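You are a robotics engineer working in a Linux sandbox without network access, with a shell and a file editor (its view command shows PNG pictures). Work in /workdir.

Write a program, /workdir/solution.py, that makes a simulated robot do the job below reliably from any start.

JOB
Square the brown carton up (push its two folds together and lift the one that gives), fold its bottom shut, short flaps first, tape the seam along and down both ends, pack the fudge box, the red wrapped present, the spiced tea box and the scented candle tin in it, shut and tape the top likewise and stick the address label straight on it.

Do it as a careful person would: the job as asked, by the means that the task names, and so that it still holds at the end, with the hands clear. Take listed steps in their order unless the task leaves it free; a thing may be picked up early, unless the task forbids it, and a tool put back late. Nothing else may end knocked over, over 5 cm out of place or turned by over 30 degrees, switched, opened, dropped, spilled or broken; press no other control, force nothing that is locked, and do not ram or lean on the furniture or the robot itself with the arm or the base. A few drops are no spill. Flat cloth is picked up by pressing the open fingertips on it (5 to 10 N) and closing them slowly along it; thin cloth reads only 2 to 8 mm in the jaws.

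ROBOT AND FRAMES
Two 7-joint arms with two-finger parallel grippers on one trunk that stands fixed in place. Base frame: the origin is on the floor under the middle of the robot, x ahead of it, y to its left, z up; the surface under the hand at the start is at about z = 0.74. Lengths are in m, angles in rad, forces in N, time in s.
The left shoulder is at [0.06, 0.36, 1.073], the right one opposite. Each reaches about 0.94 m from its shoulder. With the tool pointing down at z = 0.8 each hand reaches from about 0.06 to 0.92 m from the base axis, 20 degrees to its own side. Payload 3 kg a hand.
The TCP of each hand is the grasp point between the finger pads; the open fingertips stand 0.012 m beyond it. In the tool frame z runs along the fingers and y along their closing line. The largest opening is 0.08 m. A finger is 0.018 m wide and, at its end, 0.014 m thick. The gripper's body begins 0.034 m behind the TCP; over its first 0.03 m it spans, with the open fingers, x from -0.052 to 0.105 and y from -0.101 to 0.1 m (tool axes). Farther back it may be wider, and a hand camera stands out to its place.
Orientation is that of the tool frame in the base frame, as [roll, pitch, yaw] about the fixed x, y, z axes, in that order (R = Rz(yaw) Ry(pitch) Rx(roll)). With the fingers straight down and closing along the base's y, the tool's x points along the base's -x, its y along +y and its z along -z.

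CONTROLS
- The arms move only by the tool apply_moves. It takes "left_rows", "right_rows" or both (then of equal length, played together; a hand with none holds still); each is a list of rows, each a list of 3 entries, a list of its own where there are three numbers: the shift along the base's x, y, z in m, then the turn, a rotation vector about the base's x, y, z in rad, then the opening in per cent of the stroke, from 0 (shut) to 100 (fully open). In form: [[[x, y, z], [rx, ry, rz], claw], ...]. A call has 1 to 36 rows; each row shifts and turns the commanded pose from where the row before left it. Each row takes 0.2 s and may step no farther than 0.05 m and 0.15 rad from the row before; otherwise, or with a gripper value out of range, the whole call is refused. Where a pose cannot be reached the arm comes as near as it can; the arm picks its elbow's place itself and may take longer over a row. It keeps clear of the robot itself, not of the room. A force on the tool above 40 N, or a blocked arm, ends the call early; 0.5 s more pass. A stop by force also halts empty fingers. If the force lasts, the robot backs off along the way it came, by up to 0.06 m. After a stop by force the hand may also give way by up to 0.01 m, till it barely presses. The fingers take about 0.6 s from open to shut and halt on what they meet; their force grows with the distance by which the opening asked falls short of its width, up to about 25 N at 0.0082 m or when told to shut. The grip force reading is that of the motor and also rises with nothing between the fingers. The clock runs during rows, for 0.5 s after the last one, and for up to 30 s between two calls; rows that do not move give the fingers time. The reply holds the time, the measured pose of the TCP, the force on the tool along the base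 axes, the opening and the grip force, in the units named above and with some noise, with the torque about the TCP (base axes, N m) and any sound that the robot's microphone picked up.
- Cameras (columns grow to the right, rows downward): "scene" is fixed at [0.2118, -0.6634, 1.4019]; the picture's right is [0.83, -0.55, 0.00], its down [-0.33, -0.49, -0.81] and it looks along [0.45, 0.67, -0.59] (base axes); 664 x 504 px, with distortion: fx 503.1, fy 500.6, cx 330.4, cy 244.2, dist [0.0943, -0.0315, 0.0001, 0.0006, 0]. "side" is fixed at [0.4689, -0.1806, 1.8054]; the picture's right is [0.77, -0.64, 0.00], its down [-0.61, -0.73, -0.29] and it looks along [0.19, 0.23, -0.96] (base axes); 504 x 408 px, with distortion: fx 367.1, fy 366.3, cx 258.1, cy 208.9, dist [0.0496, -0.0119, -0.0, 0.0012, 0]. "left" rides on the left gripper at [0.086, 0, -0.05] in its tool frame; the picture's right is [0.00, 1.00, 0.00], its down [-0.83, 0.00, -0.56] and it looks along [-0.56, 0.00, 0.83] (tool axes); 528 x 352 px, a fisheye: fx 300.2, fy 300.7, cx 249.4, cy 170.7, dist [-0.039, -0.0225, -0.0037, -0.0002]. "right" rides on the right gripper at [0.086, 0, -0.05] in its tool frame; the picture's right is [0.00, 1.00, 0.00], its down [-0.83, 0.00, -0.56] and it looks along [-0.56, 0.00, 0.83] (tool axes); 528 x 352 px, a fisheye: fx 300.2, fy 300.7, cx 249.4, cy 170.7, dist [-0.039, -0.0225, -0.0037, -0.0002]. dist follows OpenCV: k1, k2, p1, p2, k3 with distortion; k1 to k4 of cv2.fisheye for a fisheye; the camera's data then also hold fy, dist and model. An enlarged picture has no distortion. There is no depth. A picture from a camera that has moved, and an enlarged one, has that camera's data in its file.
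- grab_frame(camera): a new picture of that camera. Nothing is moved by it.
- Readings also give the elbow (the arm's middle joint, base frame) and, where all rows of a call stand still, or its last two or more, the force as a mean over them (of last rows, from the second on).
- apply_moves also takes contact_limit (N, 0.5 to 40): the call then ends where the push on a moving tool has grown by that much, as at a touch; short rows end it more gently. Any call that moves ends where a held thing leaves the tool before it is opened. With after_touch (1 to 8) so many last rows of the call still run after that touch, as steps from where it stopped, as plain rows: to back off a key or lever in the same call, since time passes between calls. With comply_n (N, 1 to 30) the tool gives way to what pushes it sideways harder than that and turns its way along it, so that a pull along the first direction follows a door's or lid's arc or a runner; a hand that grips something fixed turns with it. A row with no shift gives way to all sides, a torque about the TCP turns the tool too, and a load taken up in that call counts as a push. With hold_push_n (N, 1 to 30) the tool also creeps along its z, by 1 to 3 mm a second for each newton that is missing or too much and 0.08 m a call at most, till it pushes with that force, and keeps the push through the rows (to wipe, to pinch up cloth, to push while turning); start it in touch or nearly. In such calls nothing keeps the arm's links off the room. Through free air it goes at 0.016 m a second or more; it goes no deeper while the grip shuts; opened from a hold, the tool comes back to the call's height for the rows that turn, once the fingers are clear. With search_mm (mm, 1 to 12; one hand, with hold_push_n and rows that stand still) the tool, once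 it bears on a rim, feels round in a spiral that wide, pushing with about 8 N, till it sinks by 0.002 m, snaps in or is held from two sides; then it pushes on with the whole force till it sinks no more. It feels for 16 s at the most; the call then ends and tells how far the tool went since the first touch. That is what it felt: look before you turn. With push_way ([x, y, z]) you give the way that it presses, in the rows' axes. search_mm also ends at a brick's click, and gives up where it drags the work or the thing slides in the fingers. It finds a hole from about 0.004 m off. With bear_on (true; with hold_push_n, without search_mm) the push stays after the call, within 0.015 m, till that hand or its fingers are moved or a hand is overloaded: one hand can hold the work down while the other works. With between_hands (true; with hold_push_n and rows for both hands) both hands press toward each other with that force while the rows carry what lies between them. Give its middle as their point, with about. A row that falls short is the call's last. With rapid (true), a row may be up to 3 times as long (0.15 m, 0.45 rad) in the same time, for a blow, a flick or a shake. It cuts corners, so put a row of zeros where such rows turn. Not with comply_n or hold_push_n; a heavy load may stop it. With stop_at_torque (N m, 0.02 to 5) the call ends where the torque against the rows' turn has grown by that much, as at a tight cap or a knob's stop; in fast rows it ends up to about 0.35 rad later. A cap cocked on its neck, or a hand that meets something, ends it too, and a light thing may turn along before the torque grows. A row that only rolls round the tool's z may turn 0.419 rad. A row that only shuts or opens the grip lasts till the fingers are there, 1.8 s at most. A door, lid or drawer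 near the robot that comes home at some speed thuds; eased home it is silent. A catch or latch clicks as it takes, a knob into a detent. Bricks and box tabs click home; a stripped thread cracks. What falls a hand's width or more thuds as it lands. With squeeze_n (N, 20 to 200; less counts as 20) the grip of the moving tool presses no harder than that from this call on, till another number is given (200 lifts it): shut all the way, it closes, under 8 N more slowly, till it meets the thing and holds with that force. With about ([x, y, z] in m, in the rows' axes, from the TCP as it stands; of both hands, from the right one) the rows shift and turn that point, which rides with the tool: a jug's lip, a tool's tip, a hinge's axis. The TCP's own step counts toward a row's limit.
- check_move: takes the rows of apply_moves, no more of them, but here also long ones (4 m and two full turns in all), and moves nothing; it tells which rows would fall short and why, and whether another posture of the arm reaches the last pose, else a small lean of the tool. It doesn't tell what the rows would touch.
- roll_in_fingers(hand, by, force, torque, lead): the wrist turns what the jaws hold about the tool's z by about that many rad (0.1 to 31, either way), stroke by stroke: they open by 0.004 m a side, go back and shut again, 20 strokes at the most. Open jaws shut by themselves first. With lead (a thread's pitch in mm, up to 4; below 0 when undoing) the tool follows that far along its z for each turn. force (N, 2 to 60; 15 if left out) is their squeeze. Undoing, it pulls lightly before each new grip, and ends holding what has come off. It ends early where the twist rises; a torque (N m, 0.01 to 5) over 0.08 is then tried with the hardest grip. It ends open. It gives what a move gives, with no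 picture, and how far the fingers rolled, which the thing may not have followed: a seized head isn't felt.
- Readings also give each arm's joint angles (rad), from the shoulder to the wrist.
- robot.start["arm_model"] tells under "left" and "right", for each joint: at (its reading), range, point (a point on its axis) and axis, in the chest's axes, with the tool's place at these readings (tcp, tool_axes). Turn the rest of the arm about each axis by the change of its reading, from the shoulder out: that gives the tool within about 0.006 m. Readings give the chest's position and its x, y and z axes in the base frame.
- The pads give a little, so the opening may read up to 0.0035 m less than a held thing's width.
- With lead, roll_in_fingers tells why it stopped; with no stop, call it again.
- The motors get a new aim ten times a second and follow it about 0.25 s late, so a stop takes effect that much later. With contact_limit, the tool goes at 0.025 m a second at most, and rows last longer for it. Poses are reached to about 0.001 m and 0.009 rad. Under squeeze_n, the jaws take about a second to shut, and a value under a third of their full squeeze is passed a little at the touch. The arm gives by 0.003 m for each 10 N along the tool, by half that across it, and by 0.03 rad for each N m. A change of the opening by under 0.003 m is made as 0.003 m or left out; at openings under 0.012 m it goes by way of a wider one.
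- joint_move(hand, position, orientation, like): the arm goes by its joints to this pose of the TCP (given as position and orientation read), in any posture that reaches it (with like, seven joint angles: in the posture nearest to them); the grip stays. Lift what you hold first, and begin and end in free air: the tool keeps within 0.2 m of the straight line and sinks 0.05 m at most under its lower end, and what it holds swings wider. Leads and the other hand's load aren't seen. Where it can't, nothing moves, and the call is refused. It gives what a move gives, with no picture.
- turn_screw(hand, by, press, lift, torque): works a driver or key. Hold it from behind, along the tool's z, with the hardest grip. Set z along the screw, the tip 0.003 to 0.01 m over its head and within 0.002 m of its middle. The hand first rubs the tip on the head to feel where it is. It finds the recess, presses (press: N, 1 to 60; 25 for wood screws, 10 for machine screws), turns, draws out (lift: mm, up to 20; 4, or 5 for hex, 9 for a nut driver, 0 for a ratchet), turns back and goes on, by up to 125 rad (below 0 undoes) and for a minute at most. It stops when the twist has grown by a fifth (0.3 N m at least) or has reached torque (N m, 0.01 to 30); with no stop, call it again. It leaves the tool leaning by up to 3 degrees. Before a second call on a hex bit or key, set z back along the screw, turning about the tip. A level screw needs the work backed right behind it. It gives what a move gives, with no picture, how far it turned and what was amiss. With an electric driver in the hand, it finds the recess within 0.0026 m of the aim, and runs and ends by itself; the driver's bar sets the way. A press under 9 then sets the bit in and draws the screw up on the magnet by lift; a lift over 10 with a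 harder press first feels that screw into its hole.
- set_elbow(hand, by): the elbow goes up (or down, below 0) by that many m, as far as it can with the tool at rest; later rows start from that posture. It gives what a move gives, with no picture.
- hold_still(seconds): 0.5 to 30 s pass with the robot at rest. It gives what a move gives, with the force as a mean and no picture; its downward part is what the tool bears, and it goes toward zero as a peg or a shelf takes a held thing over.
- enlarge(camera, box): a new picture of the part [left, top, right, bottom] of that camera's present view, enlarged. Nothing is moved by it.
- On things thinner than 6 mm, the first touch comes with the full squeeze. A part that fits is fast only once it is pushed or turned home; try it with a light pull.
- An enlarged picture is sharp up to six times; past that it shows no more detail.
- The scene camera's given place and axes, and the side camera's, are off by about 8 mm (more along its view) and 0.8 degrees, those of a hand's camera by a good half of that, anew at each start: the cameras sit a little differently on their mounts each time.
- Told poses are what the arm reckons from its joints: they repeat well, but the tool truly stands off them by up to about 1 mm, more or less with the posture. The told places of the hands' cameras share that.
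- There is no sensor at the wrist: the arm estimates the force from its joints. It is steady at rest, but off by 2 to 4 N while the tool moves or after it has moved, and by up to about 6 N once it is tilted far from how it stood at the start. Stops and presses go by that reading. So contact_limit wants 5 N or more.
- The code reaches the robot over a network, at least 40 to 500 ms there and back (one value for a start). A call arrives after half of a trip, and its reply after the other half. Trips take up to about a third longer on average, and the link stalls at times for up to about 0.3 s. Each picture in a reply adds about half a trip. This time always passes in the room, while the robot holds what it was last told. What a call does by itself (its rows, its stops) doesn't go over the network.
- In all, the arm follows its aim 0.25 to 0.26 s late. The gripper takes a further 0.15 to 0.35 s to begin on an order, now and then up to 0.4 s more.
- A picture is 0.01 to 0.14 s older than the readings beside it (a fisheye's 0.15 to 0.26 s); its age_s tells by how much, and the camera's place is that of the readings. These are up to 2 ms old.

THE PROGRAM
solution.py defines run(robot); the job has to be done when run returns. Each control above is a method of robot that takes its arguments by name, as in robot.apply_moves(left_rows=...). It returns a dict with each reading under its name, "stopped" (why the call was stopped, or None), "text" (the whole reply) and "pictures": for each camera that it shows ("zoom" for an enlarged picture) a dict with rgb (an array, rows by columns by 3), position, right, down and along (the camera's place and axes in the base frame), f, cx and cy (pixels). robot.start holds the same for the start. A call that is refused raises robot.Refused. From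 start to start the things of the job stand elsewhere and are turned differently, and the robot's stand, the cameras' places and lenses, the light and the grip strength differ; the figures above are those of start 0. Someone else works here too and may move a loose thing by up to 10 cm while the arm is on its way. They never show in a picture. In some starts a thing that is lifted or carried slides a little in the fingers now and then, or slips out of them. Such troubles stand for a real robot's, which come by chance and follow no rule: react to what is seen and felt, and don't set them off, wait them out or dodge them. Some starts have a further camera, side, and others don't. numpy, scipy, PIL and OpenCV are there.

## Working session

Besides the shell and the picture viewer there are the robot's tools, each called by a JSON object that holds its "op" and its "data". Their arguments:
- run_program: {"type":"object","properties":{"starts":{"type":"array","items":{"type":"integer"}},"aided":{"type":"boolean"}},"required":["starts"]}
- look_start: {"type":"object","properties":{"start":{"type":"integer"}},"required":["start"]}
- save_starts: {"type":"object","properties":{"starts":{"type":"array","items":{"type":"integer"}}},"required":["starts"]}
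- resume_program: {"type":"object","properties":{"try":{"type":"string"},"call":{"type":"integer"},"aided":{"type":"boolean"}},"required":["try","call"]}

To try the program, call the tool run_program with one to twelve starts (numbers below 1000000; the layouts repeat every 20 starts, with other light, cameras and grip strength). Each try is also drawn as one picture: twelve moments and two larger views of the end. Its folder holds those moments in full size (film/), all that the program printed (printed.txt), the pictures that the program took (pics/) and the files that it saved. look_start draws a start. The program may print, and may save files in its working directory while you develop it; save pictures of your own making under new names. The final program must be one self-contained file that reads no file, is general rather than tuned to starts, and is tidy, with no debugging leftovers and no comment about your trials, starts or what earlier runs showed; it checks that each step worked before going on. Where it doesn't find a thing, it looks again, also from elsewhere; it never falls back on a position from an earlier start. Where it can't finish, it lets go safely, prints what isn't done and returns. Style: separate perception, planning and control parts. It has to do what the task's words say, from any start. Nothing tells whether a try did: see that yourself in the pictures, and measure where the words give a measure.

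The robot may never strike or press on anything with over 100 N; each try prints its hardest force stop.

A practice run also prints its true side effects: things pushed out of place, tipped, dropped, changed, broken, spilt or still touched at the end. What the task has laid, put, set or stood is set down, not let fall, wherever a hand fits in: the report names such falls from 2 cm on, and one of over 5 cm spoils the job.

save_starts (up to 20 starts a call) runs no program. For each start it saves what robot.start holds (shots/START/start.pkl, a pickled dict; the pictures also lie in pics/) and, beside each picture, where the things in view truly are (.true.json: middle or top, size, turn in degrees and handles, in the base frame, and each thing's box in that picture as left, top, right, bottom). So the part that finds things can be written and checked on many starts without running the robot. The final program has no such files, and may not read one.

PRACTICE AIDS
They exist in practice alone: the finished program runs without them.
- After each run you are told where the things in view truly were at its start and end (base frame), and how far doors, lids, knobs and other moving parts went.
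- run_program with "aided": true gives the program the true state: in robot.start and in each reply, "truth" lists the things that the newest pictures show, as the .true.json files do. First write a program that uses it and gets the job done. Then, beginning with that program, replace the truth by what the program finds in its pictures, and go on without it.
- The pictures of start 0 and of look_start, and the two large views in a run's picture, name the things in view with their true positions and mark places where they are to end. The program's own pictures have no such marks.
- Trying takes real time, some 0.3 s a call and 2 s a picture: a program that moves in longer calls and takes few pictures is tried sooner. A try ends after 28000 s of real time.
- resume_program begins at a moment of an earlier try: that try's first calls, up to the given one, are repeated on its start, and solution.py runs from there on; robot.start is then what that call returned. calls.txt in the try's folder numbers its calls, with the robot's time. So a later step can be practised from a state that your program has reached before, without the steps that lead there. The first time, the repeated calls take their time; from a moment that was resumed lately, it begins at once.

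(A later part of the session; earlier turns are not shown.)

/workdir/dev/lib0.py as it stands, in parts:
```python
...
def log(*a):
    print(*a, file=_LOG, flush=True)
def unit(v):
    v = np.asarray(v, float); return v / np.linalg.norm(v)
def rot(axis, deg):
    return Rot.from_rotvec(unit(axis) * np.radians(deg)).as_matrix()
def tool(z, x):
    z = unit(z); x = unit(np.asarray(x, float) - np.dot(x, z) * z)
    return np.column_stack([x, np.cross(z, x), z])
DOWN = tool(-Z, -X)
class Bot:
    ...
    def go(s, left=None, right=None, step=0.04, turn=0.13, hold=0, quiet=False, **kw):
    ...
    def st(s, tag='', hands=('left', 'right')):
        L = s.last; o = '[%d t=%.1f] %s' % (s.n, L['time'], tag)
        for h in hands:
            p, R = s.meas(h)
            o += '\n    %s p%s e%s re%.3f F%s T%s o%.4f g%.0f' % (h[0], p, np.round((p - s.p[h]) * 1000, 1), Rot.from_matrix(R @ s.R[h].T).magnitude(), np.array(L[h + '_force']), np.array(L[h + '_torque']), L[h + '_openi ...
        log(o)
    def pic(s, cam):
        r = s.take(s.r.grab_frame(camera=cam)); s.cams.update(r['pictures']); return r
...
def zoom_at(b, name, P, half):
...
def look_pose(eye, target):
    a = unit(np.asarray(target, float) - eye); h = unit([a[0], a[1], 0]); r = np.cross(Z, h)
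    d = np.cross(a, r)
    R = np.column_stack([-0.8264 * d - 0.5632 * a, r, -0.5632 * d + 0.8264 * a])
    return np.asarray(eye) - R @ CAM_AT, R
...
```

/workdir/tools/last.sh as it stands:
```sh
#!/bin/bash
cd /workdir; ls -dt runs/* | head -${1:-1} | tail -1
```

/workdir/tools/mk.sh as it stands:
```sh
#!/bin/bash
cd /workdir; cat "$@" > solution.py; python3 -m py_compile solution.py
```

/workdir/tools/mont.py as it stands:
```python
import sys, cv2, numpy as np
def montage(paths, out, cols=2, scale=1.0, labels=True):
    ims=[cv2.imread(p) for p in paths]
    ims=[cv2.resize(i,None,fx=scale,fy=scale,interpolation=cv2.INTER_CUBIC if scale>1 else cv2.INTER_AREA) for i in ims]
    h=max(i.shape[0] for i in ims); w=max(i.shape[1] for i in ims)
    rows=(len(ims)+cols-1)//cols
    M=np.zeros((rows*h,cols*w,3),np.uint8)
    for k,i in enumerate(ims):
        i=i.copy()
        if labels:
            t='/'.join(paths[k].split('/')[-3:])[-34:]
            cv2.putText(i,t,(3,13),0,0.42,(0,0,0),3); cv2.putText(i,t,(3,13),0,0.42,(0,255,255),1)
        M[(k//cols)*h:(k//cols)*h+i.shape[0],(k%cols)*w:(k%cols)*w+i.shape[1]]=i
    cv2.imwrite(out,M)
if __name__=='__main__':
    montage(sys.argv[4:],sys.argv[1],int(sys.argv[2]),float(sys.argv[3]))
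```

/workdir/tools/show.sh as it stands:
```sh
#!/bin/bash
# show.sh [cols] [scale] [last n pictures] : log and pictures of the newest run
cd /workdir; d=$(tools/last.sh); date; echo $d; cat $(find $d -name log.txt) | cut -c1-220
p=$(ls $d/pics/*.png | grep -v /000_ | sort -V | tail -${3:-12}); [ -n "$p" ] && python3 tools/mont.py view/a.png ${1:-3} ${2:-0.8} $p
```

```bash
cd /workdir; tools/show.sh 2 0.8 4
```

```text
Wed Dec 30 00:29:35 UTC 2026
runs/036_start9
[ 0.6045 -0.1065  0.9165] [ 0.8988 -0.4384 -0.    ]
5 clamp Fl [5.3, 10.8, 0.8] Fr [-8.1, -13.1, 4.7] [87.5] [0.642, -0.038, 0.866] 90 154.0
6 lift Fl [4.5, 10.7, -0.5] Fr [-9.1, -10.6, 1.1] [87.5] [0.643, -0.039, 0.98] 90 154.0
7 rolled Fl [1.1, 12.2, -0.6] Fr [-5.3, -10.7, 2.9] [87.5] [0.636, -0.036, 0.898] 90 -26.0
    C[0.635, -0.035, 0.899] yaw-26.0 tilt91 bW=92.5 bb=90.3 bt=-0.1 fb=90.3 ft=1.1 lW=87.5 lb=90.0 rW=87.5 rb=90.0 rt=0.4
9 low Fl [2.9, 11.8, 3.2] Fr [-6.4, -10.2, 3.2] [87.5] [0.636, -0.036, 0.815] 91 -27.0
10 down Fl [3.0, 9.6, 0.6] Fr [-5.4, -10.8, 5.4] [87.5] [0.636, -0.035, 0.795] 91 -26.0
12 open Fl [-0.3, -0.7, 0.8] Fr [-3.2, 1.7, 3.8] [87.5] [0.635, -0.035, 0.792] 90 -27.0
    C[0.635, -0.035, 0.792] yaw-27.0 tilt90 bW=92.5 bb=90.2 bt=-0.1 fb=90.2 ft=1.1 lW=87.5 lt=0.0 rW=87.5 rt=0.4
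(array([ 0.6035, -0.105 ,  0.8425]), array([-0.891,  0.454, -0.   ]))
```

View /workdir/view/a.png

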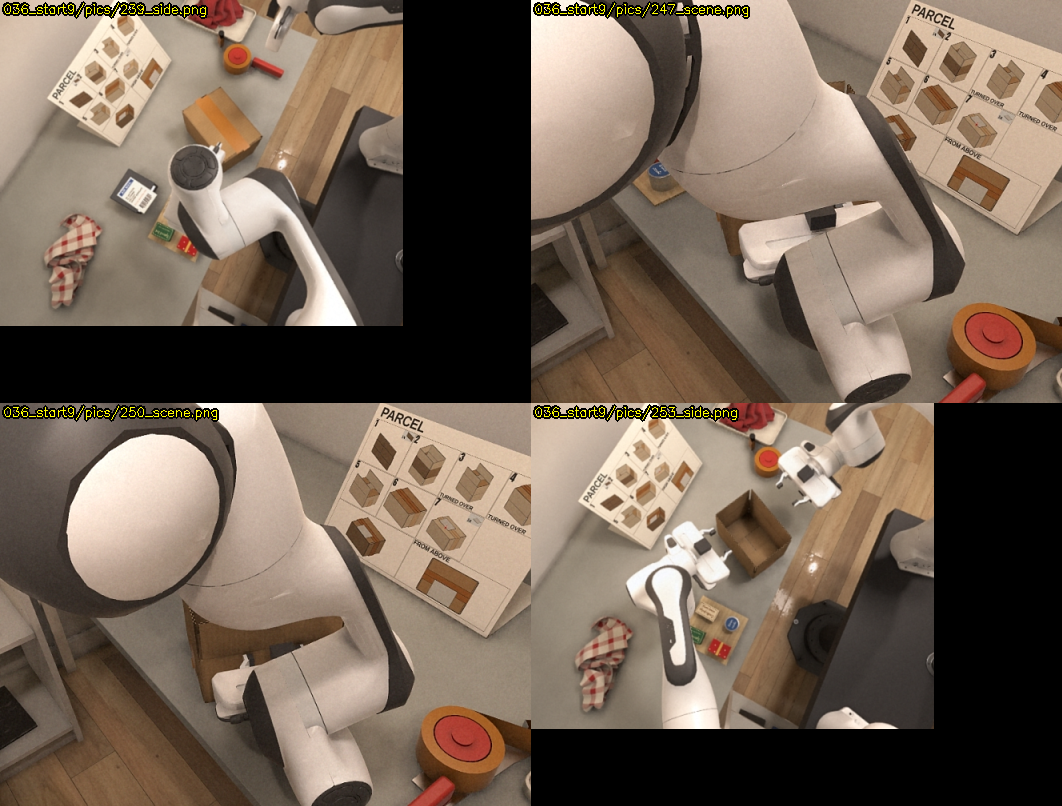

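```bash
cd /workdir; cat > dev/e29.py <<'E'
def run(robot):
    b = Bot(robot); b.g=dict(left=100,right=60)
    b.go(right=([0.55,-0.35,1.1],DOWN))
    t=np.array([0.73,0.21,0.81])
    for eye in ([0.62,0.21,1.0],[0.56,0.26,0.88],[0.62,0.40,0.90]):
        p,R=look_pose(np.array(eye),t)
        b.go(left=(p+[0,0,0.05],R,100)); b.go(left=(p,)); b.st(); r=zoom_at(b,'left',t,0.08)
        log([t for t in r['truth'] if 'label' in t['name'] or 'feeder' in t['name']])
E
tools/mk.sh dev/lib0.py dev/e29.py; cat tools/ik.py
```

```text
import pickle, sys, numpy as np
exec(open('/workdir/tools/rect.py').read())
S=pickle.load(open('/workdir/shots/9/start.pkl','rb')); AM=S['arm_model']; CH=np.array([0,0,1.0728])
def fk(h,q,full=False):
    m=AM[h]; R=np.eye(3); t=np.zeros(3); pts=[]; ax=[]
    for p,a,q0,qi in zip(m['point'],m['axis'],m['at'],q):
        p=np.array(p); a=unit(a); pts.append(R@p+t+CH); ax.append(R@a)
        Ri=Rot.from_rotvec(a*(qi-q0)).as_matrix(); t=t+R@(p-Ri@p); R=R@Ri
    P=R@np.array(m['tcp'])+t+CH; Rt=R@np.array(m['tool_axes']).T
    return (P,Rt,np.array(pts),np.array(ax)) if full else (P,Rt)
def ik(h,q,p,R,it=30):
    q=np.array(q,float); lo,hi=np.array(AM[h]['range']).T
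    for _ in range(it):
        P,Rt,pts,ax=fk(h,q,True); e=np.r_[p-P,0.3*Rot.from_matrix(R@Rt.T).as_rotvec()]
        J=np.vstack([np.cross(ax,P-pts).T,0.3*ax.T]); Jp=J.T@np.linalg.inv(J@J.T+1e-4*np.eye(6))
        u=(q-(lo+hi)/2)/((hi-lo)/2); g=-0.1*u**7-0.01*np.array([q[0],0,q[2],0,0,0,0])
        dq=Jp@e+(np.eye(7)-Jp@J)@g; q=np.clip(q+dq*min(1,0.2/np.abs(dq).max()),lo,hi)
    return q,np.linalg.norm(e)
def track(h,poses,q=None,verbose=True):
    q=np.array(AM[h]['at'] if q is None else q); p,R=fk(h,q)
    for tag,p1,R1 in poses:
        dr=Rot.from_matrix(R1@R.T).as_rotvec(); n=int(max(np.linalg.norm(p1-p)/0.04,np.linalg.norm(dr)/0.13))+1; w=0
        for k in range(1,n+1):
            q,e=ik(h,q,p+(p1-p)*k/n,Rot.from_rotvec(dr*k/n).as_matrix()@R,8); w=max(w,e)
        p,R=np.asarray(p1,float),R1; pts=fk(h,q,True)[2]
        if verbose: print(h[0],tag,np.round(q,2),'err%.0f'%(w*1000),'elbow',np.round(pts[3],2),'wrist',np.round(pts[4],2))
    return q
```

{"op": "resume_program", "data": {"try": "031_start9", "call": 183, "aided": true}}

```text
start 9: the program ran to its end; ended at 401 s after 11 calls; force stops 0; side effects: none; picture: runs/037_start9/film.png
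truly, at the start (base frame, m): brown carton middle [0.624, -0.055, 0.742], turned -90.0 degrees; fudge box middle [0.627, 0.199, 0.761], turned -2.0 degrees; brown carton inside top [0.579, -0.055, 0.818], turned -90.0 degrees; red wrapped present middle [0.529, 0.293, 0.763], turned 0.0 degrees; spiced tea box middle [0.629, 0.291, 0.765], turned 3.0 degrees; scented candle tin middle [0.529, 0.199, 0.764], turned -90.0 degrees; address label middle [0.753, 0.21, 0.815], turned -90.0 degrees; brown carton back wall middle [0.624, -0.205, 0.751], turned to 178.0 degrees (shut 90.0, open 0.0); brown carton back top flap middle [0.713, -0.205, 0.751], turned to 0.0 degrees (shut 90.0, open 0.0); brown carton right wall middle [0.624, -0.24, 0.744], turned to 2.0 degrees (shut 90.0, open 0.0); brown carton right top flap middle [0.709, -0.24, 0.744], turned to -0.0 degrees (shut 90.0, open 0.0); plywood mat middle [0.579, 0.245, 0.743], turned -90.0 degrees; brown carton back bottom flap middle [0.535, -0.205, 0.751], turned to 0.0 degrees (shut 90.0, open 0.0); brown carton right bottom flap middle [0.539, -0.24, 0.744], turned to -0.0 degrees (shut 90.0, open 0.0); brown carton front top flap middle [0.713, -0.055, 0.742], turned to 0.0 degrees (shut 90.0, open 0.0); brown carton left wall middle [0.624, -0.02, 0.748], turned to 2.0 degrees (shut 90.0, open 0.0)
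truly, at the end (base frame, m): brown carton middle [0.641, -0.039, 0.866], turned 154.0 degrees; fudge box middle [0.627, 0.2, 0.761], turned -2.0 degrees; brown carton inside top [0.608, -0.108, 0.911], turned 154.0 degrees; red wrapped present middle [0.529, 0.293, 0.763], turned 0.0 degrees; spiced tea box middle [0.629, 0.291, 0.765], turned 3.0 degrees; scented candle tin middle [0.529, 0.199, 0.764], turned -90.0 degrees; address label middle [0.763, 0.221, 0.815], turned -97.0 degrees; plywood mat middle [0.579, 0.245, 0.743], turned -90.0 degrees; label feeder middle [0.783, 0.214, 0.777], turned -92.0 degrees; brown carton back bottom flap middle [0.585, -0.139, 0.917], turned to 90.3 degrees (shut 90.0, open 0.0); brown carton back wall middle [0.568, -0.174, 0.866], turned to 92.5 degrees (shut 90.0, open 0.0); brown carton left bottom flap middle [0.672, -0.137, 0.913], turned to 90.0 degrees (shut 90.0, open 0.0); tea towel middle [0.87, 0.511, 0.763], its own corners [[0.857, 0.651, 0.741], [0.831, 0.557, 0.741], [0.964, 0.441, 0.771], [0.816, 0.431, 0.766]], 19% lying open; brown carton right bottom flap middle [0.538, -0.075, 0.913], turned to 90.0 degrees (shut 90.0, open 0.0); brown carton front bottom flap middle [0.625, -0.073, 0.917], turned to 90.3 degrees (shut 90.0, open 0.0); brown carton left wall middle [0.705, -0.155, 0.866], turned to 87.5 degrees (shut 90.0, open 0.0)
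truly, parts that move: brown carton back wall turns from 90 (shut) to 0 (open) degrees: 178 at the start, 92.5 to 178 on the way, 92.5 at the end; brown carton back top flap turns from 90 (shut) to 0 (open) degrees: 0 at the start, 0 to 0.7 on the way, 0.7 at the end; brown carton right wall turns from 90 (shut) to 0 (open) degrees: 2 at the start, 2 to 87.5 on the way, 87.5 at the end; brown carton right top flap turns from 90 (shut) to 0 (open) degrees: -0 at the start, -0 to -0 on the way, -0 at the end; brown carton back bottom flap turns from 90 (shut) to 0 (open) degrees: 0 at the start, 0 to 90.3 on the way, 90.3 at the end; brown carton right bottom flap turns from 90 (shut) to 0 (open) degrees: -0 at the start, -0 to 90 on the way, 90 at the end; brown carton front top flap turns from 90 (shut) to 0 (open) degrees: 0 at the start, 0 to 1.7 on the way, 1.7 at the end; brown carton left wall turns from 90 (shut) to 0 (open) degrees: 2 at the start, 2 to 87.5 on the way, 87.5 at the end
```

```bash
cd /workdir; tools/show.sh 2 1.0 3 | tail -8; grep -h label runs/037_start9/*/log.txt runs/037_start9/log.txt 2>/dev/null | tail -1
```

```text
[7 t=395.4] 
    l p[0.6557 0.2322 0.8876] e[0.5 0.2 0.7] re0.006 F[0.6 0.5 0.5] T[ 0.01  0.09 -0.07] o0.0800 g0
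    r p[ 0.5492 -0.3496  1.0995] e[-0.8  0.4 -0.5] re0.009 F[-1.3 -1.2  1. ] T[ 0.18 -0.04 -0.1 ] o0.0480 g0
[{'name': 'address label', 'centre': [0.763, 0.221, 0.815], 'size': [0.076, 0.114, 0.0], 'yaw': -97.0, 'tilt': 0, 'foot_top_z': [0.815, 0.815]}, {'name': 'label feeder', 'centre': [0.783, 0.214, 0.777], 'size': [0.12, 0.
[10 t=399.8] 
    l p[0.6697 0.3139 0.9067] e[-0.1 -0.1  1. ] re0.004 F[ 2.1  0.5 -0.1] T[ 0.01  0.17 -0.02] o0.0800 g0
    r p[ 0.5493 -0.3496  1.0994] e[-0.7  0.4 -0.6] re0.009 F[-1.6 -0.5  0.3] T[ 0.12 -0.24  0.05] o0.0480 g0
[{'name': 'address label', 'centre': [0.763, 0.221, 0.815], 'size': [0.076, 0.114, 0.0], 'yaw': -97.0, 'tilt': 0, 'foot_top_z': [0.815, 0.815]}, {'name': 'label feeder', 'centre': [0.783, 0.214, 0.777], 'size': [0.12, 0.
[{'name': 'address label', 'centre': [0.763, 0.221, 0.815], 'size': [0.076, 0.114, 0.0], 'yaw': -97.0, 'tilt': 0, 'foot_top_z': [0.815, 0.815]}, {'name': 'label feeder', 'centre': [0.783, 0.214, 0.777], 'size': [0.12, 0.118, 0.075], 'yaw': -92.0, 'tilt': 0, 'foot_top_z': [0.74, 0.815]}]
```

View /workdir/view/a.png

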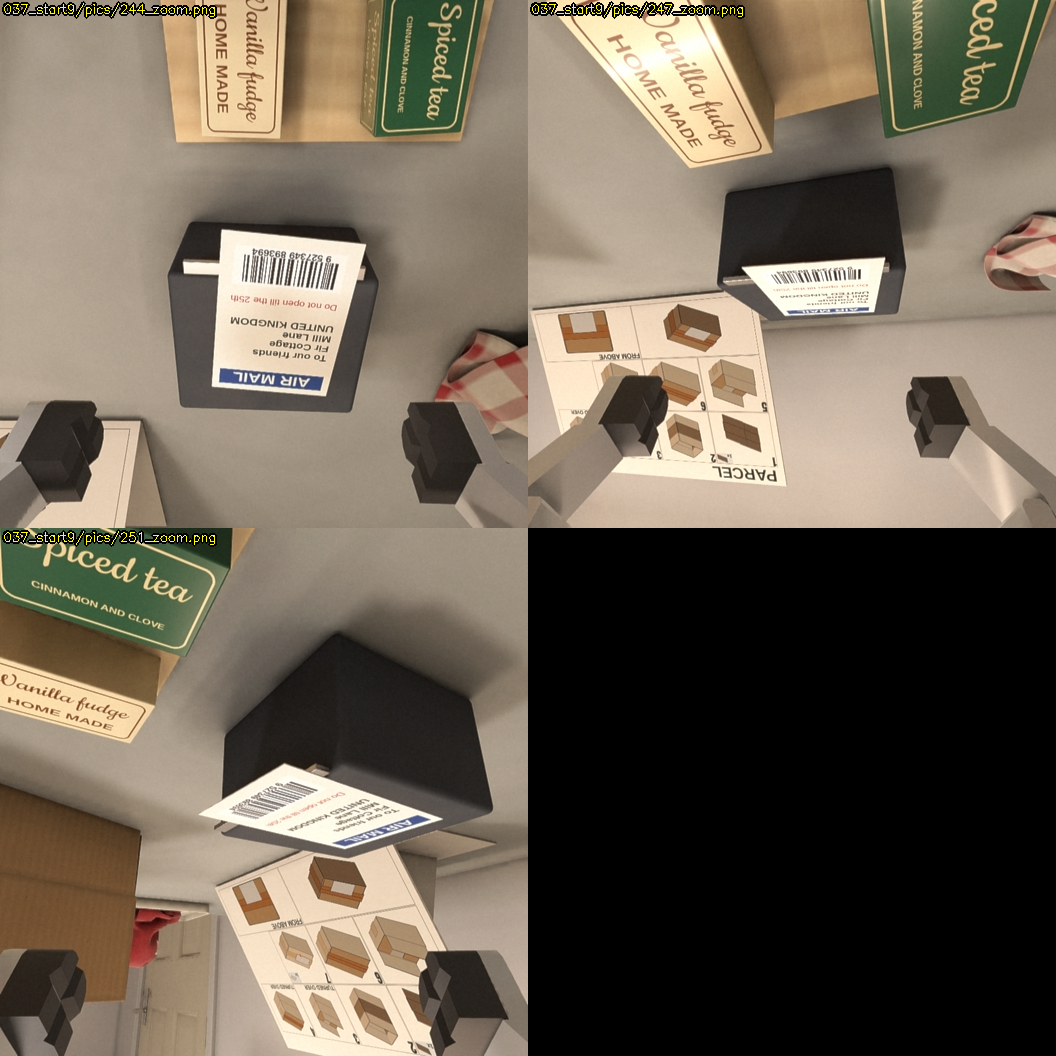

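```bash
cd /workdir; cat > dev/e30.py <<'E'
def lab(b):
    for t in b.last.get('truth',[]):
        if 'label' in t['name']: log('   ',t)
def run(robot):
    b = Bot(robot); b.g=dict(left=100,right=60)
    c=np.array([0.763,0.221,0.815]); d=rot(Z,-7)@X; n=np.cross(Z,d); end=c-0.057*d
    def pose(pinch,d,pit,g):
        a=np.radians(pit); z=np.cos(a)*d-np.sin(a)*Z
        return (pinch-0.012*z,tool(z,np.cross(Z,d)),g)
    p,R=look_pose(np.array([0.66,-0.02,1.0]),np.array([0.72,0.2,0.83]))
    b.go(right=(p+[0,0,0.05],R,100),left=([0.6,0.25,1.1],tool(-Z,Y)))
    b.go(left=pose(end-0.03*d+0.1*Z,d,35,40)); b.go(left=pose(end-0.03*d,d,35,40)); b.st()
    b.go(left=pose(end+0.012*d,d,35,40),step=0.01); b.st(); zoom_at(b,'right',end,0.07); lab(b)
    b.go(left=(None,None,0),hold=3); b.st(); zoom_at(b,'right',end,0.07); lab(b)
    b.go(left=pose(end+0.0*d+0.015*Z,d,35,0),step=0.005); b.st(); zoom_at(b,'right',end+0.03*d,0.08); lab(b)
    b.go(left=pose(end-0.02*d+0.05*Z,d,35,0),step=0.008); b.st(); zoom_at(b,'right',end+0.03*d,0.08); lab(b)
    b.go(left=pose(end-0.04*d+0.14*Z,d,35,0),step=0.01); b.st(); zoom_at(b,'right',end+0.1*Z,0.1); lab(b); b.pic('left')
E
tools/mk.sh dev/lib0.py dev/e30.py
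```

```text
(no output)
```

{"op": "resume_program", "data": {"try": "031_start9", "call": 183, "aided": true}}

```text
start 9: the program ran to its end; ended at 410 s after 15 calls; force stops 0; side effects: parcel label is still touched; picture: runs/038_start9/film.png
truly, at the start (base frame, m): brown carton middle [0.624, -0.055, 0.742], turned -90.0 degrees; fudge box middle [0.627, 0.199, 0.761], turned -2.0 degrees; brown carton inside top [0.579, -0.055, 0.818], turned -90.0 degrees; red wrapped present middle [0.529, 0.293, 0.763], turned 0.0 degrees; spiced tea box middle [0.629, 0.291, 0.765], turned 3.0 degrees; scented candle tin middle [0.529, 0.199, 0.764], turned -90.0 degrees; address label middle [0.753, 0.21, 0.815], turned -90.0 degrees; brown carton back wall middle [0.624, -0.205, 0.751], turned to 178.0 degrees (shut 90.0, open 0.0); brown carton back top flap middle [0.713, -0.205, 0.751], turned to 0.0 degrees (shut 90.0, open 0.0); brown carton right wall middle [0.624, -0.24, 0.744], turned to 2.0 degrees (shut 90.0, open 0.0); brown carton right top flap middle [0.709, -0.24, 0.744], turned to -0.0 degrees (shut 90.0, open 0.0); plywood mat middle [0.579, 0.245, 0.743], turned -90.0 degrees; brown carton back bottom flap middle [0.535, -0.205, 0.751], turned to 0.0 degrees (shut 90.0, open 0.0); brown carton right bottom flap middle [0.539, -0.24, 0.744], turned to -0.0 degrees (shut 90.0, open 0.0); brown carton front top flap middle [0.713, -0.055, 0.742], turned to 0.0 degrees (shut 90.0, open 0.0); brown carton left wall middle [0.624, -0.02, 0.748], turned to 2.0 degrees (shut 90.0, open 0.0)
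truly, at the end (base frame, m): brown carton middle [0.641, -0.039, 0.866], turned 154.0 degrees; fudge box middle [0.629, 0.197, 0.761], turned -2.0 degrees; brown carton inside top [0.608, -0.108, 0.911], turned 154.0 degrees; red wrapped present middle [0.529, 0.293, 0.763], turned 0.0 degrees; spiced tea box middle [0.629, 0.291, 0.765], turned 3.0 degrees; scented candle tin middle [0.529, 0.199, 0.764], turned -90.0 degrees; address label middle [0.699, 0.229, 0.92], turned -96.0 degrees; brown carton front bottom flap middle [0.625, -0.073, 0.917], turned to 90.3 degrees (shut 90.0, open 0.0); label feeder middle [0.782, 0.214, 0.777], turned -92.0 degrees; plywood mat middle [0.579, 0.245, 0.743], turned -90.0 degrees; brown carton right bottom flap middle [0.538, -0.075, 0.913], turned to 90.0 degrees (shut 90.0, open 0.0); brown carton left bottom flap middle [0.672, -0.137, 0.913], turned to 90.0 degrees (shut 90.0, open 0.0); brown carton back bottom flap middle [0.585, -0.139, 0.917], turned to 90.3 degrees (shut 90.0, open 0.0); brown carton right wall middle [0.504, -0.057, 0.866], turned to 87.5 degrees (shut 90.0, open 0.0); brown carton front top flap middle [0.641, -0.04, 0.778], turned to 1.7 degrees (shut 90.0, open 0.0); brown carton left wall middle [0.705, -0.155, 0.866], turned to 87.5 degrees (shut 90.0, open 0.0)
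truly, parts that move: brown carton back wall turns from 90 (shut) to 0 (open) degrees: 178 at the start, 92.5 to 178 on the way, 92.5 at the end; brown carton back top flap turns from 90 (shut) to 0 (open) degrees: 0 at the start, 0 to 0.7 on the way, 0.7 at the end; brown carton right wall turns from 90 (shut) to 0 (open) degrees: 2 at the start, 2 to 87.5 on the way, 87.5 at the end; brown carton right top flap turns from 90 (shut) to 0 (open) degrees: -0 at the start, -0 to -0 on the way, -0 at the end; brown carton back bottom flap turns from 90 (shut) to 0 (open) degrees: 0 at the start, 0 to 90.3 on the way, 90.3 at the end; brown carton right bottom flap turns from 90 (shut) to 0 (open) degrees: -0 at the start, -0 to 90 on the way, 90 at the end; brown carton front top flap turns from 90 (shut) to 0 (open) degrees: 0 at the start, 0 to 1.7 on the way, 1.7 at the end; brown carton left wall turns from 90 (shut) to 0 (open) degrees: 2 at the start, 2 to 87.5 on the way, 87.5 at the end
```

```bash
cd /workdir; tools/show.sh 3 0.7 6 | grep -v "^    r p" | grep -v feeder
```

```text
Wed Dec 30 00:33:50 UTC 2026
runs/038_start9
[3 t=392.9] 
    l p[0.667  0.2332 0.8217] e[ 0.1  0.4 -0.2] re0.005 F[0.5 3.3 1.5] T[-0.01  0.14 -0.16] o0.0316 g0
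[4 t=395.0] 
    l p[0.7089 0.2277 0.8216] e[ 0.3  0.  -0.3] re0.005 F[ 0.   2.5 -0.4] T[ 0.04 -0.03 -0.17] o0.0316 g0
    {'name': 'address label', 'centre': [0.763, 0.221, 0.815], 'size': [0.076, 0.114, 0.0], 'yaw': -97.0, 'tilt': 0, 'foot_top_z': [0.815, 0.815]}
[7 t=398.9] 
    l p[0.709  0.2277 0.8272] e[0.4 0.  5.3] re0.016 F[-0.2  1.9 11.9] T[ 0.06 -0.33 -0.1 ] o0.0038 g34
    {'name': 'address label', 'centre': [0.764, 0.221, 0.82], 'size': [0.076, 0.114, 0.0], 'yaw': -97.0, 'tilt': 0, 'foot_top_z': [0.815, 0.825]}
[9 t=401.4] 
    l p[0.6972 0.2296 0.8385] e[0.5 0.5 1.6] re0.005 F[ 1.8 -1.4  1.7] T[ 0.15 -0.14  0.07] o0.0002 g33
    {'name': 'address label', 'centre': [0.747, 0.223, 0.835], 'size': [0.076, 0.114, 0.0], 'yaw': -96.0, 'tilt': 34, 'foot_top_z': [0.815, 0.856]}
[11 t=404.4] 
    l p[0.677  0.2325 0.8714] e[ 0.2  0.9 -0.5] re0.005 F[1.7 0.5 0.4] T[0.24 0.15 0.08] o0.0002 g32
    {'name': 'address label', 'centre': [0.729, 0.226, 0.842], 'size': [0.076, 0.114, 0.0], 'yaw': -96.0, 'tilt': 29, 'foot_top_z': [0.815, 0.87]}
[13 t=408.2] 
    l p[0.657  0.2349 0.9618] e[ 0.   0.9 -0.1] re0.005 F[ 0.2 -0.5 -0.4] T[0.2  0.1  0.01] o0.0002 g33
    {'name': 'address label', 'centre': [0.699, 0.229, 0.92], 'size': [0.076, 0.114, 0.0], 'yaw': -96.0, 'tilt': 48, 'foot_top_z': [0.88, 0.96]}
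```

View /workdir/view/a.png

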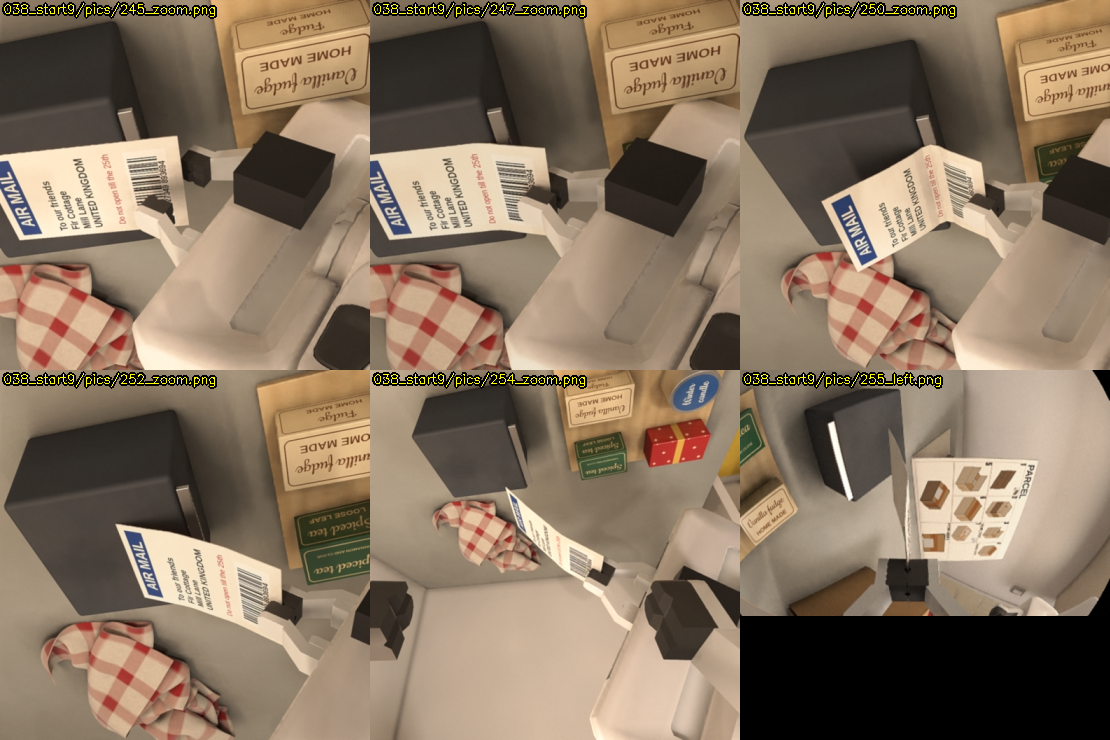

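```bash
cd /workdir; cat > dev/e31.py <<'E'
def lab(b):
    for t in b.last.get('truth',[]):
        if 'address' in t['name']: log('   ',t['centre'],t['yaw'],t['tilt'],t['foot_top_z'],{k:v for k,v in t.items() if k not in('centre','yaw','tilt','foot_top_z','size','name')})
def run(robot):
    b = Bot(robot); b.g=dict(left=0,right=100)
    m,u=np.array([0.6045,-0.1065,0.9185]),unit([0.8988,-0.4384,0]); v=np.cross(Z,u)
    def pose(s,h,pit,g=0):
        a=np.radians(pit); z=np.cos(a)*u-np.sin(a)*Z
        return (m+0.035*v+s*u+h*Z-0.012*z,tool(z,v),g)
    t=m+0.035*v+0.02*Z
    p,R=look_pose(t-0.2*v+0.05*Z-0.02*u,t)
    b.go(right=[(b.p['right']+[-0.03,-0.2,0.1],),(p+[0,0,0.1],R),(p,)],left=(b.p['left']+[0,0,0.1],))
    b.go(left=pose(-0.03,0.11,35)); 
    def see(tag): b.st(tag,['left']); zoom_at(b,'right',t,0.07); lab(b)
    see('over')
    for s,h,pit in ((-0.02,0.075,35),(-0.028,0.06,35),(-0.04,0.035,40),(-0.044,0.016,45)):
        b.go(left=pose(s,h,pit),step=0.005); see((s,h))
    b.go(left=(None,None,12),hold=3); see('open')
    b.go(left=pose(-0.054,0.018,45,12),step=0.003); see('back')
    b.go(left=pose(-0.074,0.024,45,12),step=0.003); see('back')
    b.go(left=pose(-0.10,0.05,45,12),step=0.005); see('back')
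E
tools/mk.sh dev/lib0.py dev/e31.py; tail -1 runs/038_start9/calls.txt
```

```text
198 409.4 s grab_frame
```

{"op": "resume_program", "data": {"try": "038_start9", "call": 198, "aided": true}}

```text
start 9: the program ran to its end; ended at 444 s after 20 calls; force stops 0; side effects: parcel label is still touched; picture: runs/039_start9/film.png
truly, at the start (base frame, m): brown carton middle [0.624, -0.055, 0.742], turned -90.0 degrees; fudge box middle [0.627, 0.199, 0.761], turned -2.0 degrees; brown carton inside top [0.579, -0.055, 0.818], turned -90.0 degrees; red wrapped present middle [0.529, 0.293, 0.763], turned 0.0 degrees; spiced tea box middle [0.629, 0.291, 0.765], turned 3.0 degrees; scented candle tin middle [0.529, 0.199, 0.764], turned -90.0 degrees; address label middle [0.753, 0.21, 0.815], turned -90.0 degrees; brown carton back wall middle [0.624, -0.205, 0.751], turned to 178.0 degrees (shut 90.0, open 0.0); brown carton back top flap middle [0.713, -0.205, 0.751], turned to 0.0 degrees (shut 90.0, open 0.0); brown carton right wall middle [0.624, -0.24, 0.744], turned to 2.0 degrees (shut 90.0, open 0.0); brown carton right top flap middle [0.709, -0.24, 0.744], turned to -0.0 degrees (shut 90.0, open 0.0); plywood mat middle [0.579, 0.245, 0.743], turned -90.0 degrees; brown carton back bottom flap middle [0.535, -0.205, 0.751], turned to 0.0 degrees (shut 90.0, open 0.0); brown carton right bottom flap middle [0.539, -0.24, 0.744], turned to -0.0 degrees (shut 90.0, open 0.0); brown carton front top flap middle [0.713, -0.055, 0.742], turned to 0.0 degrees (shut 90.0, open 0.0); brown carton left wall middle [0.624, -0.02, 0.748], turned to 2.0 degrees (shut 90.0, open 0.0)
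truly, at the end (base frame, m): brown carton middle [0.567, 0.019, 0.891], turned 166.0 degrees; fudge box middle [0.629, 0.197, 0.761], turned -2.0 degrees; brown carton inside top [0.547, -0.062, 0.922], turned 166.0 degrees; red wrapped present middle [0.529, 0.293, 0.763], turned 0.0 degrees; spiced tea box middle [0.629, 0.291, 0.765], turned 3.0 degrees; scented candle tin middle [0.529, 0.199, 0.764], turned -90.0 degrees; address label middle [0.567, -0.034, 0.954], turned -103.0 degrees; brown carton front bottom flap middle [0.556, -0.026, 0.934], turned to 90.2 degrees (shut 90.0, open 0.0); brown carton right bottom flap middle [0.472, -0.046, 0.924], turned to 89.9 degrees (shut 90.0, open 0.0); brown carton back bottom flap middle [0.532, -0.098, 0.921], turned to 90.2 degrees (shut 90.0, open 0.0); brown carton left bottom flap middle [0.616, -0.078, 0.924], turned to 89.9 degrees (shut 90.0, open 0.0); brown carton right wall middle [0.437, -0.027, 0.878], turned to 87.5 degrees (shut 90.0, open 0.0); brown carton back wall middle [0.525, -0.127, 0.865], turned to 92.5 degrees (shut 90.0, open 0.0); brown carton left wall middle [0.655, -0.081, 0.878], turned to 87.5 degrees (shut 90.0, open 0.0); brown carton front top flap middle [0.57, 0.033, 0.803], turned to 1.2 degrees (shut 90.0, open 0.0); brown carton right top flap middle [0.441, -0.013, 0.794], turned to 0.4 degrees (shut 90.0, open 0.0)
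truly, parts that move: brown carton back wall turns from 90 (shut) to 0 (open) degrees: 178 at the start, 92.5 to 178 on the way, 92.5 at the end; brown carton back top flap turns from 90 (shut) to 0 (open) degrees: 0 at the start, 0 to 0.7 on the way, 0.7 at the end; brown carton right wall turns from 90 (shut) to 0 (open) degrees: 2 at the start, 2 to 87.5 on the way, 87.5 at the end; brown carton right top flap turns from 90 (shut) to 0 (open) degrees: -0 at the start, -0 to 0.4 on the way, 0.4 at the end; brown carton back bottom flap turns from 90 (shut) to 0 (open) degrees: 0 at the start, 0 to 90.3 on the way, 90.2 at the end; brown carton right bottom flap turns from 90 (shut) to 0 (open) degrees: -0 at the start, -0 to 90 on the way, 89.9 at the end; brown carton front top flap turns from 90 (shut) to 0 (open) degrees: 0 at the start, 0 to 1.7 on the way, 1.2 at the end; brown carton left wall turns from 90 (shut) to 0 (open) degrees: 2 at the start, 2 to 87.5 on the way, 87.5 at the end
```

```bash
cd /workdir; tools/show.sh 3 0.7 9 | grep -v "^    r p" | grep -v feeder
```

```text
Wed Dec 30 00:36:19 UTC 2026
runs/039_start9
[2 t=417.5] over
    l p[ 0.5841 -0.0573  1.0357] e[0.1 0.3 0.3] re0.005 F[-0.6  1.5 -1.3] T[ 0.08 -0.05 -0.19] o0.0002 g33
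    [0.623, -0.077, 0.994] -115.0 47 [0.955, 1.034] {}
[5 t=422.3] (-0.02, 0.075)
    l p[ 0.5929 -0.0617  1.0008] e[-0.1  0.3  0.4] re0.005 F[ 1.  -0.7 -1.5] T[0.21 0.04 0.02] o0.0002 g33
    [0.632, -0.081, 0.959] -115.0 47 [0.92, 0.999] {}
[7 t=424.9] (-0.028, 0.06)
    l p[ 0.5865 -0.0584  0.986 ] e[0.7 0.1 0.6] re0.005 F[ 1.7 -0.1 -2.1] T[ 0.16 -0.03 -0.05] o0.0002 g34
    [0.63, -0.08, 0.951] -115.0 36 [0.919, 0.984] {}
[9 t=427.8] (-0.04, 0.035)
    l p[ 0.5756 -0.0532  0.9619] e[-0.   0.3  0.7] re0.003 F[0.2 1.2 0.7] T[ 0.06  0.03 -0.07] o0.0002 g34
    [0.624, -0.077, 0.939] -116.0 20 [0.919, 0.96] {}
[11 t=430.3] (-0.044, 0.016)
    l p[ 0.5731 -0.0519  0.9469] e[0.4 0.1 3.9] re0.011 F[ 0.5 -1.7  6.9] T[ 0.22 -0.26  0.24] o0.0002 g33
    [0.622, -0.076, 0.931] -115.0 1 [0.919, 0.944] {}
[13 t=434.1] open
    l p[ 0.5736 -0.0518  0.9476] e[0.9 0.2 4.6] re0.018 F[ 1.  -1.5 -1.4] T[0.22 0.03 0.06] o0.0103 g0
    [0.62, -0.075, 0.93] -115.0 0 [0.919, 0.942] {}
[15 t=436.8] back
    l p[ 0.5643 -0.0478  0.9458] e[ 0.6 -0.2  0.8] re0.007 F[ 0.9 -1.3 -2.8] T[ 0.13 -0.12  0.1 ] o0.0103 g0
    [0.613, -0.07, 0.929] -113.0 0 [0.919, 0.94] {}
[17 t=439.9] back
    l p[ 0.546  -0.0383  0.9519] e[0.3 0.6 0.9] re0.005 F[ 0.6 -0.2 -0.8] T[0.09 0.   0.18] o0.0103 g0
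    [0.595, -0.054, 0.932] -107.0 0 [0.919, 0.946] {}
[19 t=443.3] back
    l p[ 0.5231 -0.0271  0.9779] e[0.8 0.4 0.9] re0.008 F[ 0.6 -1.  -0.9] T[ 0.27 -0.17  0.09] o0.0103 g0
    [0.567, -0.034, 0.954] -103.0 10 [0.928, 0.979] {}
```

View /workdir/view/a.png

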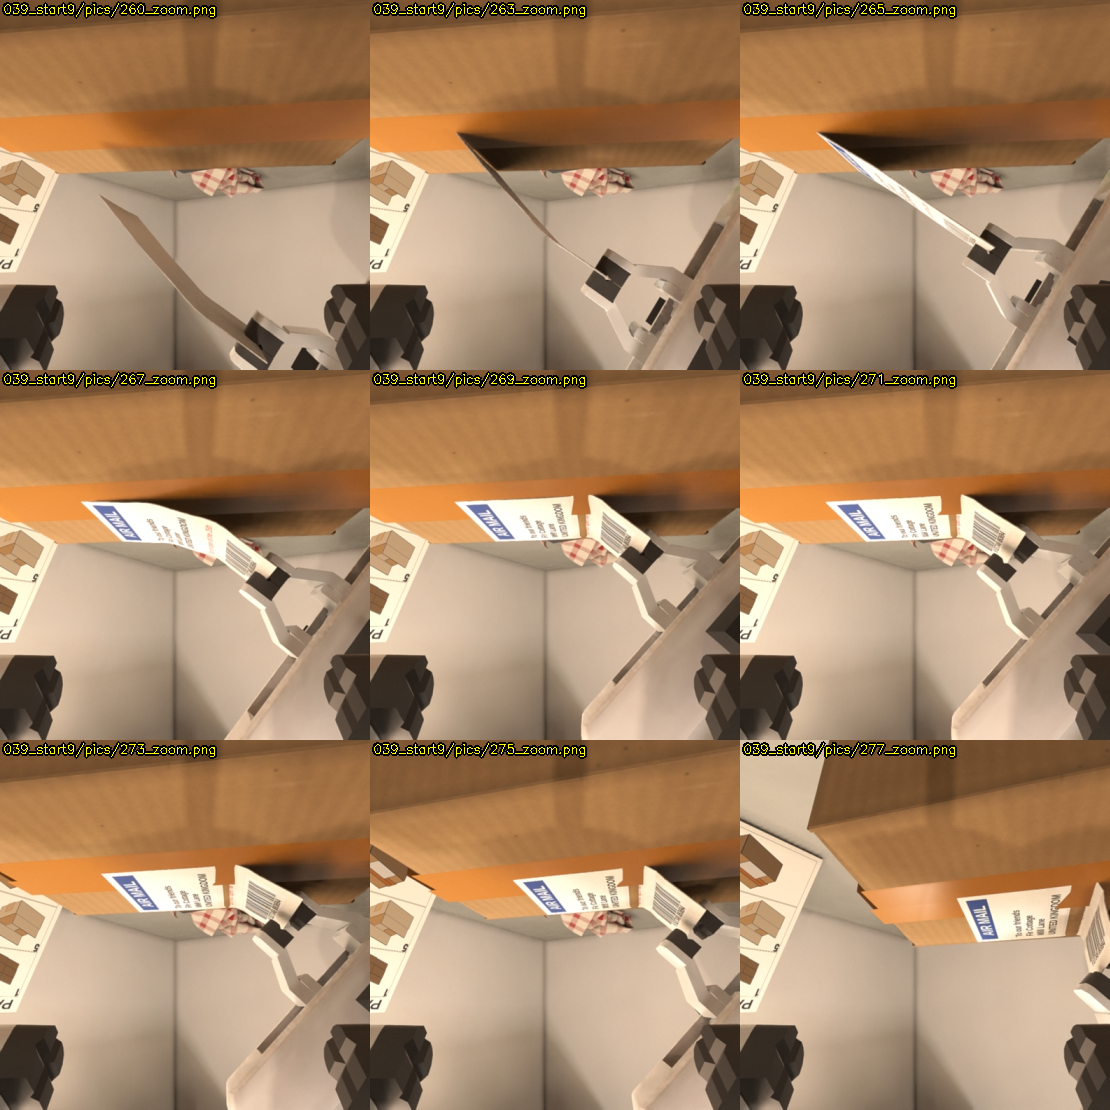

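```bash
cd /workdir; cat > dev/e32.py <<'E'
def lab(b):
    for t in b.last.get('truth',[]):
        if 'address' in t['name']: log('   ',t['centre'],t['yaw'],t['tilt'],t['foot_top_z'],{k:v for k,v in t.items() if k not in('centre','yaw','tilt','foot_top_z','size','name')})
def run(robot):
    b = Bot(robot); b.g=dict(left=0,right=100)
    m,u=np.array([0.6045,-0.1065,0.9185]),unit([0.8988,-0.4384,0]); v=np.cross(Z,u)
    def pose(s,h,pit,g=0):
        a=np.radians(pit); z=np.cos(a)*u-np.sin(a)*Z
        return (m+0.035*v+s*u+h*Z-0.012*z,tool(z,v),g)
    def press(s,h,lean,g=0):
        a=np.radians(lean); w=np.cos(a)*Z+np.sin(a)*u
        return (m+0.035*v+s*u+h*Z+0.012*w,tool(-w,u),g)
    t=m+0.035*v+0.02*Z
    def see(tag): b.st(tag); zoom_at(b,'right',t-0.03*u,0.07); lab(b)
    b.go(left=pose(-0.042,0.022,42),step=0.005)
    b.go(right=[(b.p['right']+[0,-0.03,0.12],),(m+0.1*u-0.1*v+0.14*Z,tool(-Z,-v),0),press(0.07,0.06,30),press(0.04,0.012,30)]); b.st()
    b.go(right=press(0.04,0.0,30),step=0.004,hold=3); see('press')
    b.go(left=(None,None,12),hold=3); see('open')
    for s,h in ((-0.046,0.021),(-0.050,0.020),(-0.056,0.020),(-0.066,0.022)):
        r=b.go(left=pose(s,h,42,12),step=0.002,hold=2); see((s,h))
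    b.go(left=pose(-0.10,0.06,42,12),step=0.01); see('away'); b.pic('side')
E
tools/mk.sh dev/lib0.py dev/e32.py; sed -n 199,212p runs/039_start9/calls.txt
```

```text
199 414.1 s apply_moves
200 417.5 s apply_moves
201 418.0 s grab_frame
202 418.7 s enlarge
203 422.3 s apply_moves
204 422.8 s enlarge
205 424.9 s apply_moves
206 425.4 s enlarge
207 427.8 s apply_moves
208 428.2 s enlarge
209 430.3 s apply_moves
210 430.9 s enlarge
211 434.1 s apply_moves
212 434.7 s enlarge
```

{"op": "resume_program", "data": {"try": "039_start9", "call": 207, "aided": true}}

```text
start 9: the program ran to its end; ended at 458 s after 18 calls; force stops 0; side effects: parcel label is still touched; picture: runs/040_start9/film.png
truly, at the start (base frame, m): brown carton middle [0.624, -0.055, 0.742], turned -90.0 degrees; fudge box middle [0.627, 0.199, 0.761], turned -2.0 degrees; brown carton inside top [0.579, -0.055, 0.818], turned -90.0 degrees; red wrapped present middle [0.529, 0.293, 0.763], turned 0.0 degrees; spiced tea box middle [0.629, 0.291, 0.765], turned 3.0 degrees; scented candle tin middle [0.529, 0.199, 0.764], turned -90.0 degrees; address label middle [0.753, 0.21, 0.815], turned -90.0 degrees; brown carton back wall middle [0.624, -0.205, 0.751], turned to 178.0 degrees (shut 90.0, open 0.0); brown carton back top flap middle [0.713, -0.205, 0.751], turned to 0.0 degrees (shut 90.0, open 0.0); brown carton right wall middle [0.624, -0.24, 0.744], turned to 2.0 degrees (shut 90.0, open 0.0); brown carton right top flap middle [0.709, -0.24, 0.744], turned to -0.0 degrees (shut 90.0, open 0.0); plywood mat middle [0.579, 0.245, 0.743], turned -90.0 degrees; brown carton back bottom flap middle [0.535, -0.205, 0.751], turned to 0.0 degrees (shut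 90.0, open 0.0); brown carton right bottom flap middle [0.539, -0.24, 0.744], turned to -0.0 degrees (shut 90.0, open 0.0); brown carton front top flap middle [0.713, -0.055, 0.742], turned to 0.0 degrees (shut 90.0, open 0.0); brown carton left wall middle [0.624, -0.02, 0.748], turned to 2.0 degrees (shut 90.0, open 0.0)
truly, at the end (base frame, m): brown carton middle [0.641, -0.037, 0.866], turned 154.0 degrees; fudge box middle [0.629, 0.197, 0.761], turned -2.0 degrees; brown carton inside top [0.608, -0.106, 0.911], turned 154.0 degrees; red wrapped present middle [0.529, 0.293, 0.763], turned 0.0 degrees; spiced tea box middle [0.629, 0.291, 0.765], turned 3.0 degrees; scented candle tin middle [0.529, 0.199, 0.764], turned -90.0 degrees; address label middle [0.619, -0.074, 0.919], turned -115.0 degrees; brown carton left bottom flap middle [0.672, -0.135, 0.913], turned to 90.0 degrees (shut 90.0, open 0.0); brown carton front bottom flap middle [0.624, -0.071, 0.917], turned to 90.3 degrees (shut 90.0, open 0.0); brown carton right bottom flap middle [0.538, -0.074, 0.913], turned to 90.0 degrees (shut 90.0, open 0.0); brown carton back bottom flap middle [0.585, -0.138, 0.917], turned to 90.2 degrees (shut 90.0, open 0.0); brown carton left wall middle [0.705, -0.153, 0.866], turned to 87.4 degrees (shut 90.0, open 0.0); brown carton right wall middle [0.504, -0.056, 0.866], turned to 87.4 degrees (shut 90.0, open 0.0); brown carton back wall middle [0.568, -0.172, 0.866], turned to 92.6 degrees (shut 90.0, open 0.0); brown carton front top flap middle [0.641, -0.038, 0.778], turned to 1.5 degrees (shut 90.0, open 0.0); brown carton left top flap middle [0.705, -0.153, 0.782], turned to 0.0 degrees (shut 90.0, open 0.0)
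truly, parts that move: brown carton back wall turns from 90 (shut) to 0 (open) degrees: 178 at the start, 92.5 to 178 on the way, 92.6 at the end; brown carton back top flap turns from 90 (shut) to 0 (open) degrees: 0 at the start, 0 to 0.7 on the way, 0.7 at the end; brown carton right wall turns from 90 (shut) to 0 (open) degrees: 2 at the start, 2 to 87.5 on the way, 87.4 at the end; brown carton right top flap turns from 90 (shut) to 0 (open) degrees: -0 at the start, -0 to 0.4 on the way, 0.4 at the end; brown carton back bottom flap turns from 90 (shut) to 0 (open) degrees: 0 at the start, 0 to 90.3 on the way, 90.2 at the end; brown carton right bottom flap turns from 90 (shut) to 0 (open) degrees: -0 at the start, -0 to 90 on the way, 90 at the end; brown carton front top flap turns from 90 (shut) to 0 (open) degrees: 0 at the start, 0 to 1.7 on the way, 1.5 at the end; brown carton left wall turns from 90 (shut) to 0 (open) degrees: 2 at the start, 2 to 87.5 on the way, 87.4 at the end
```

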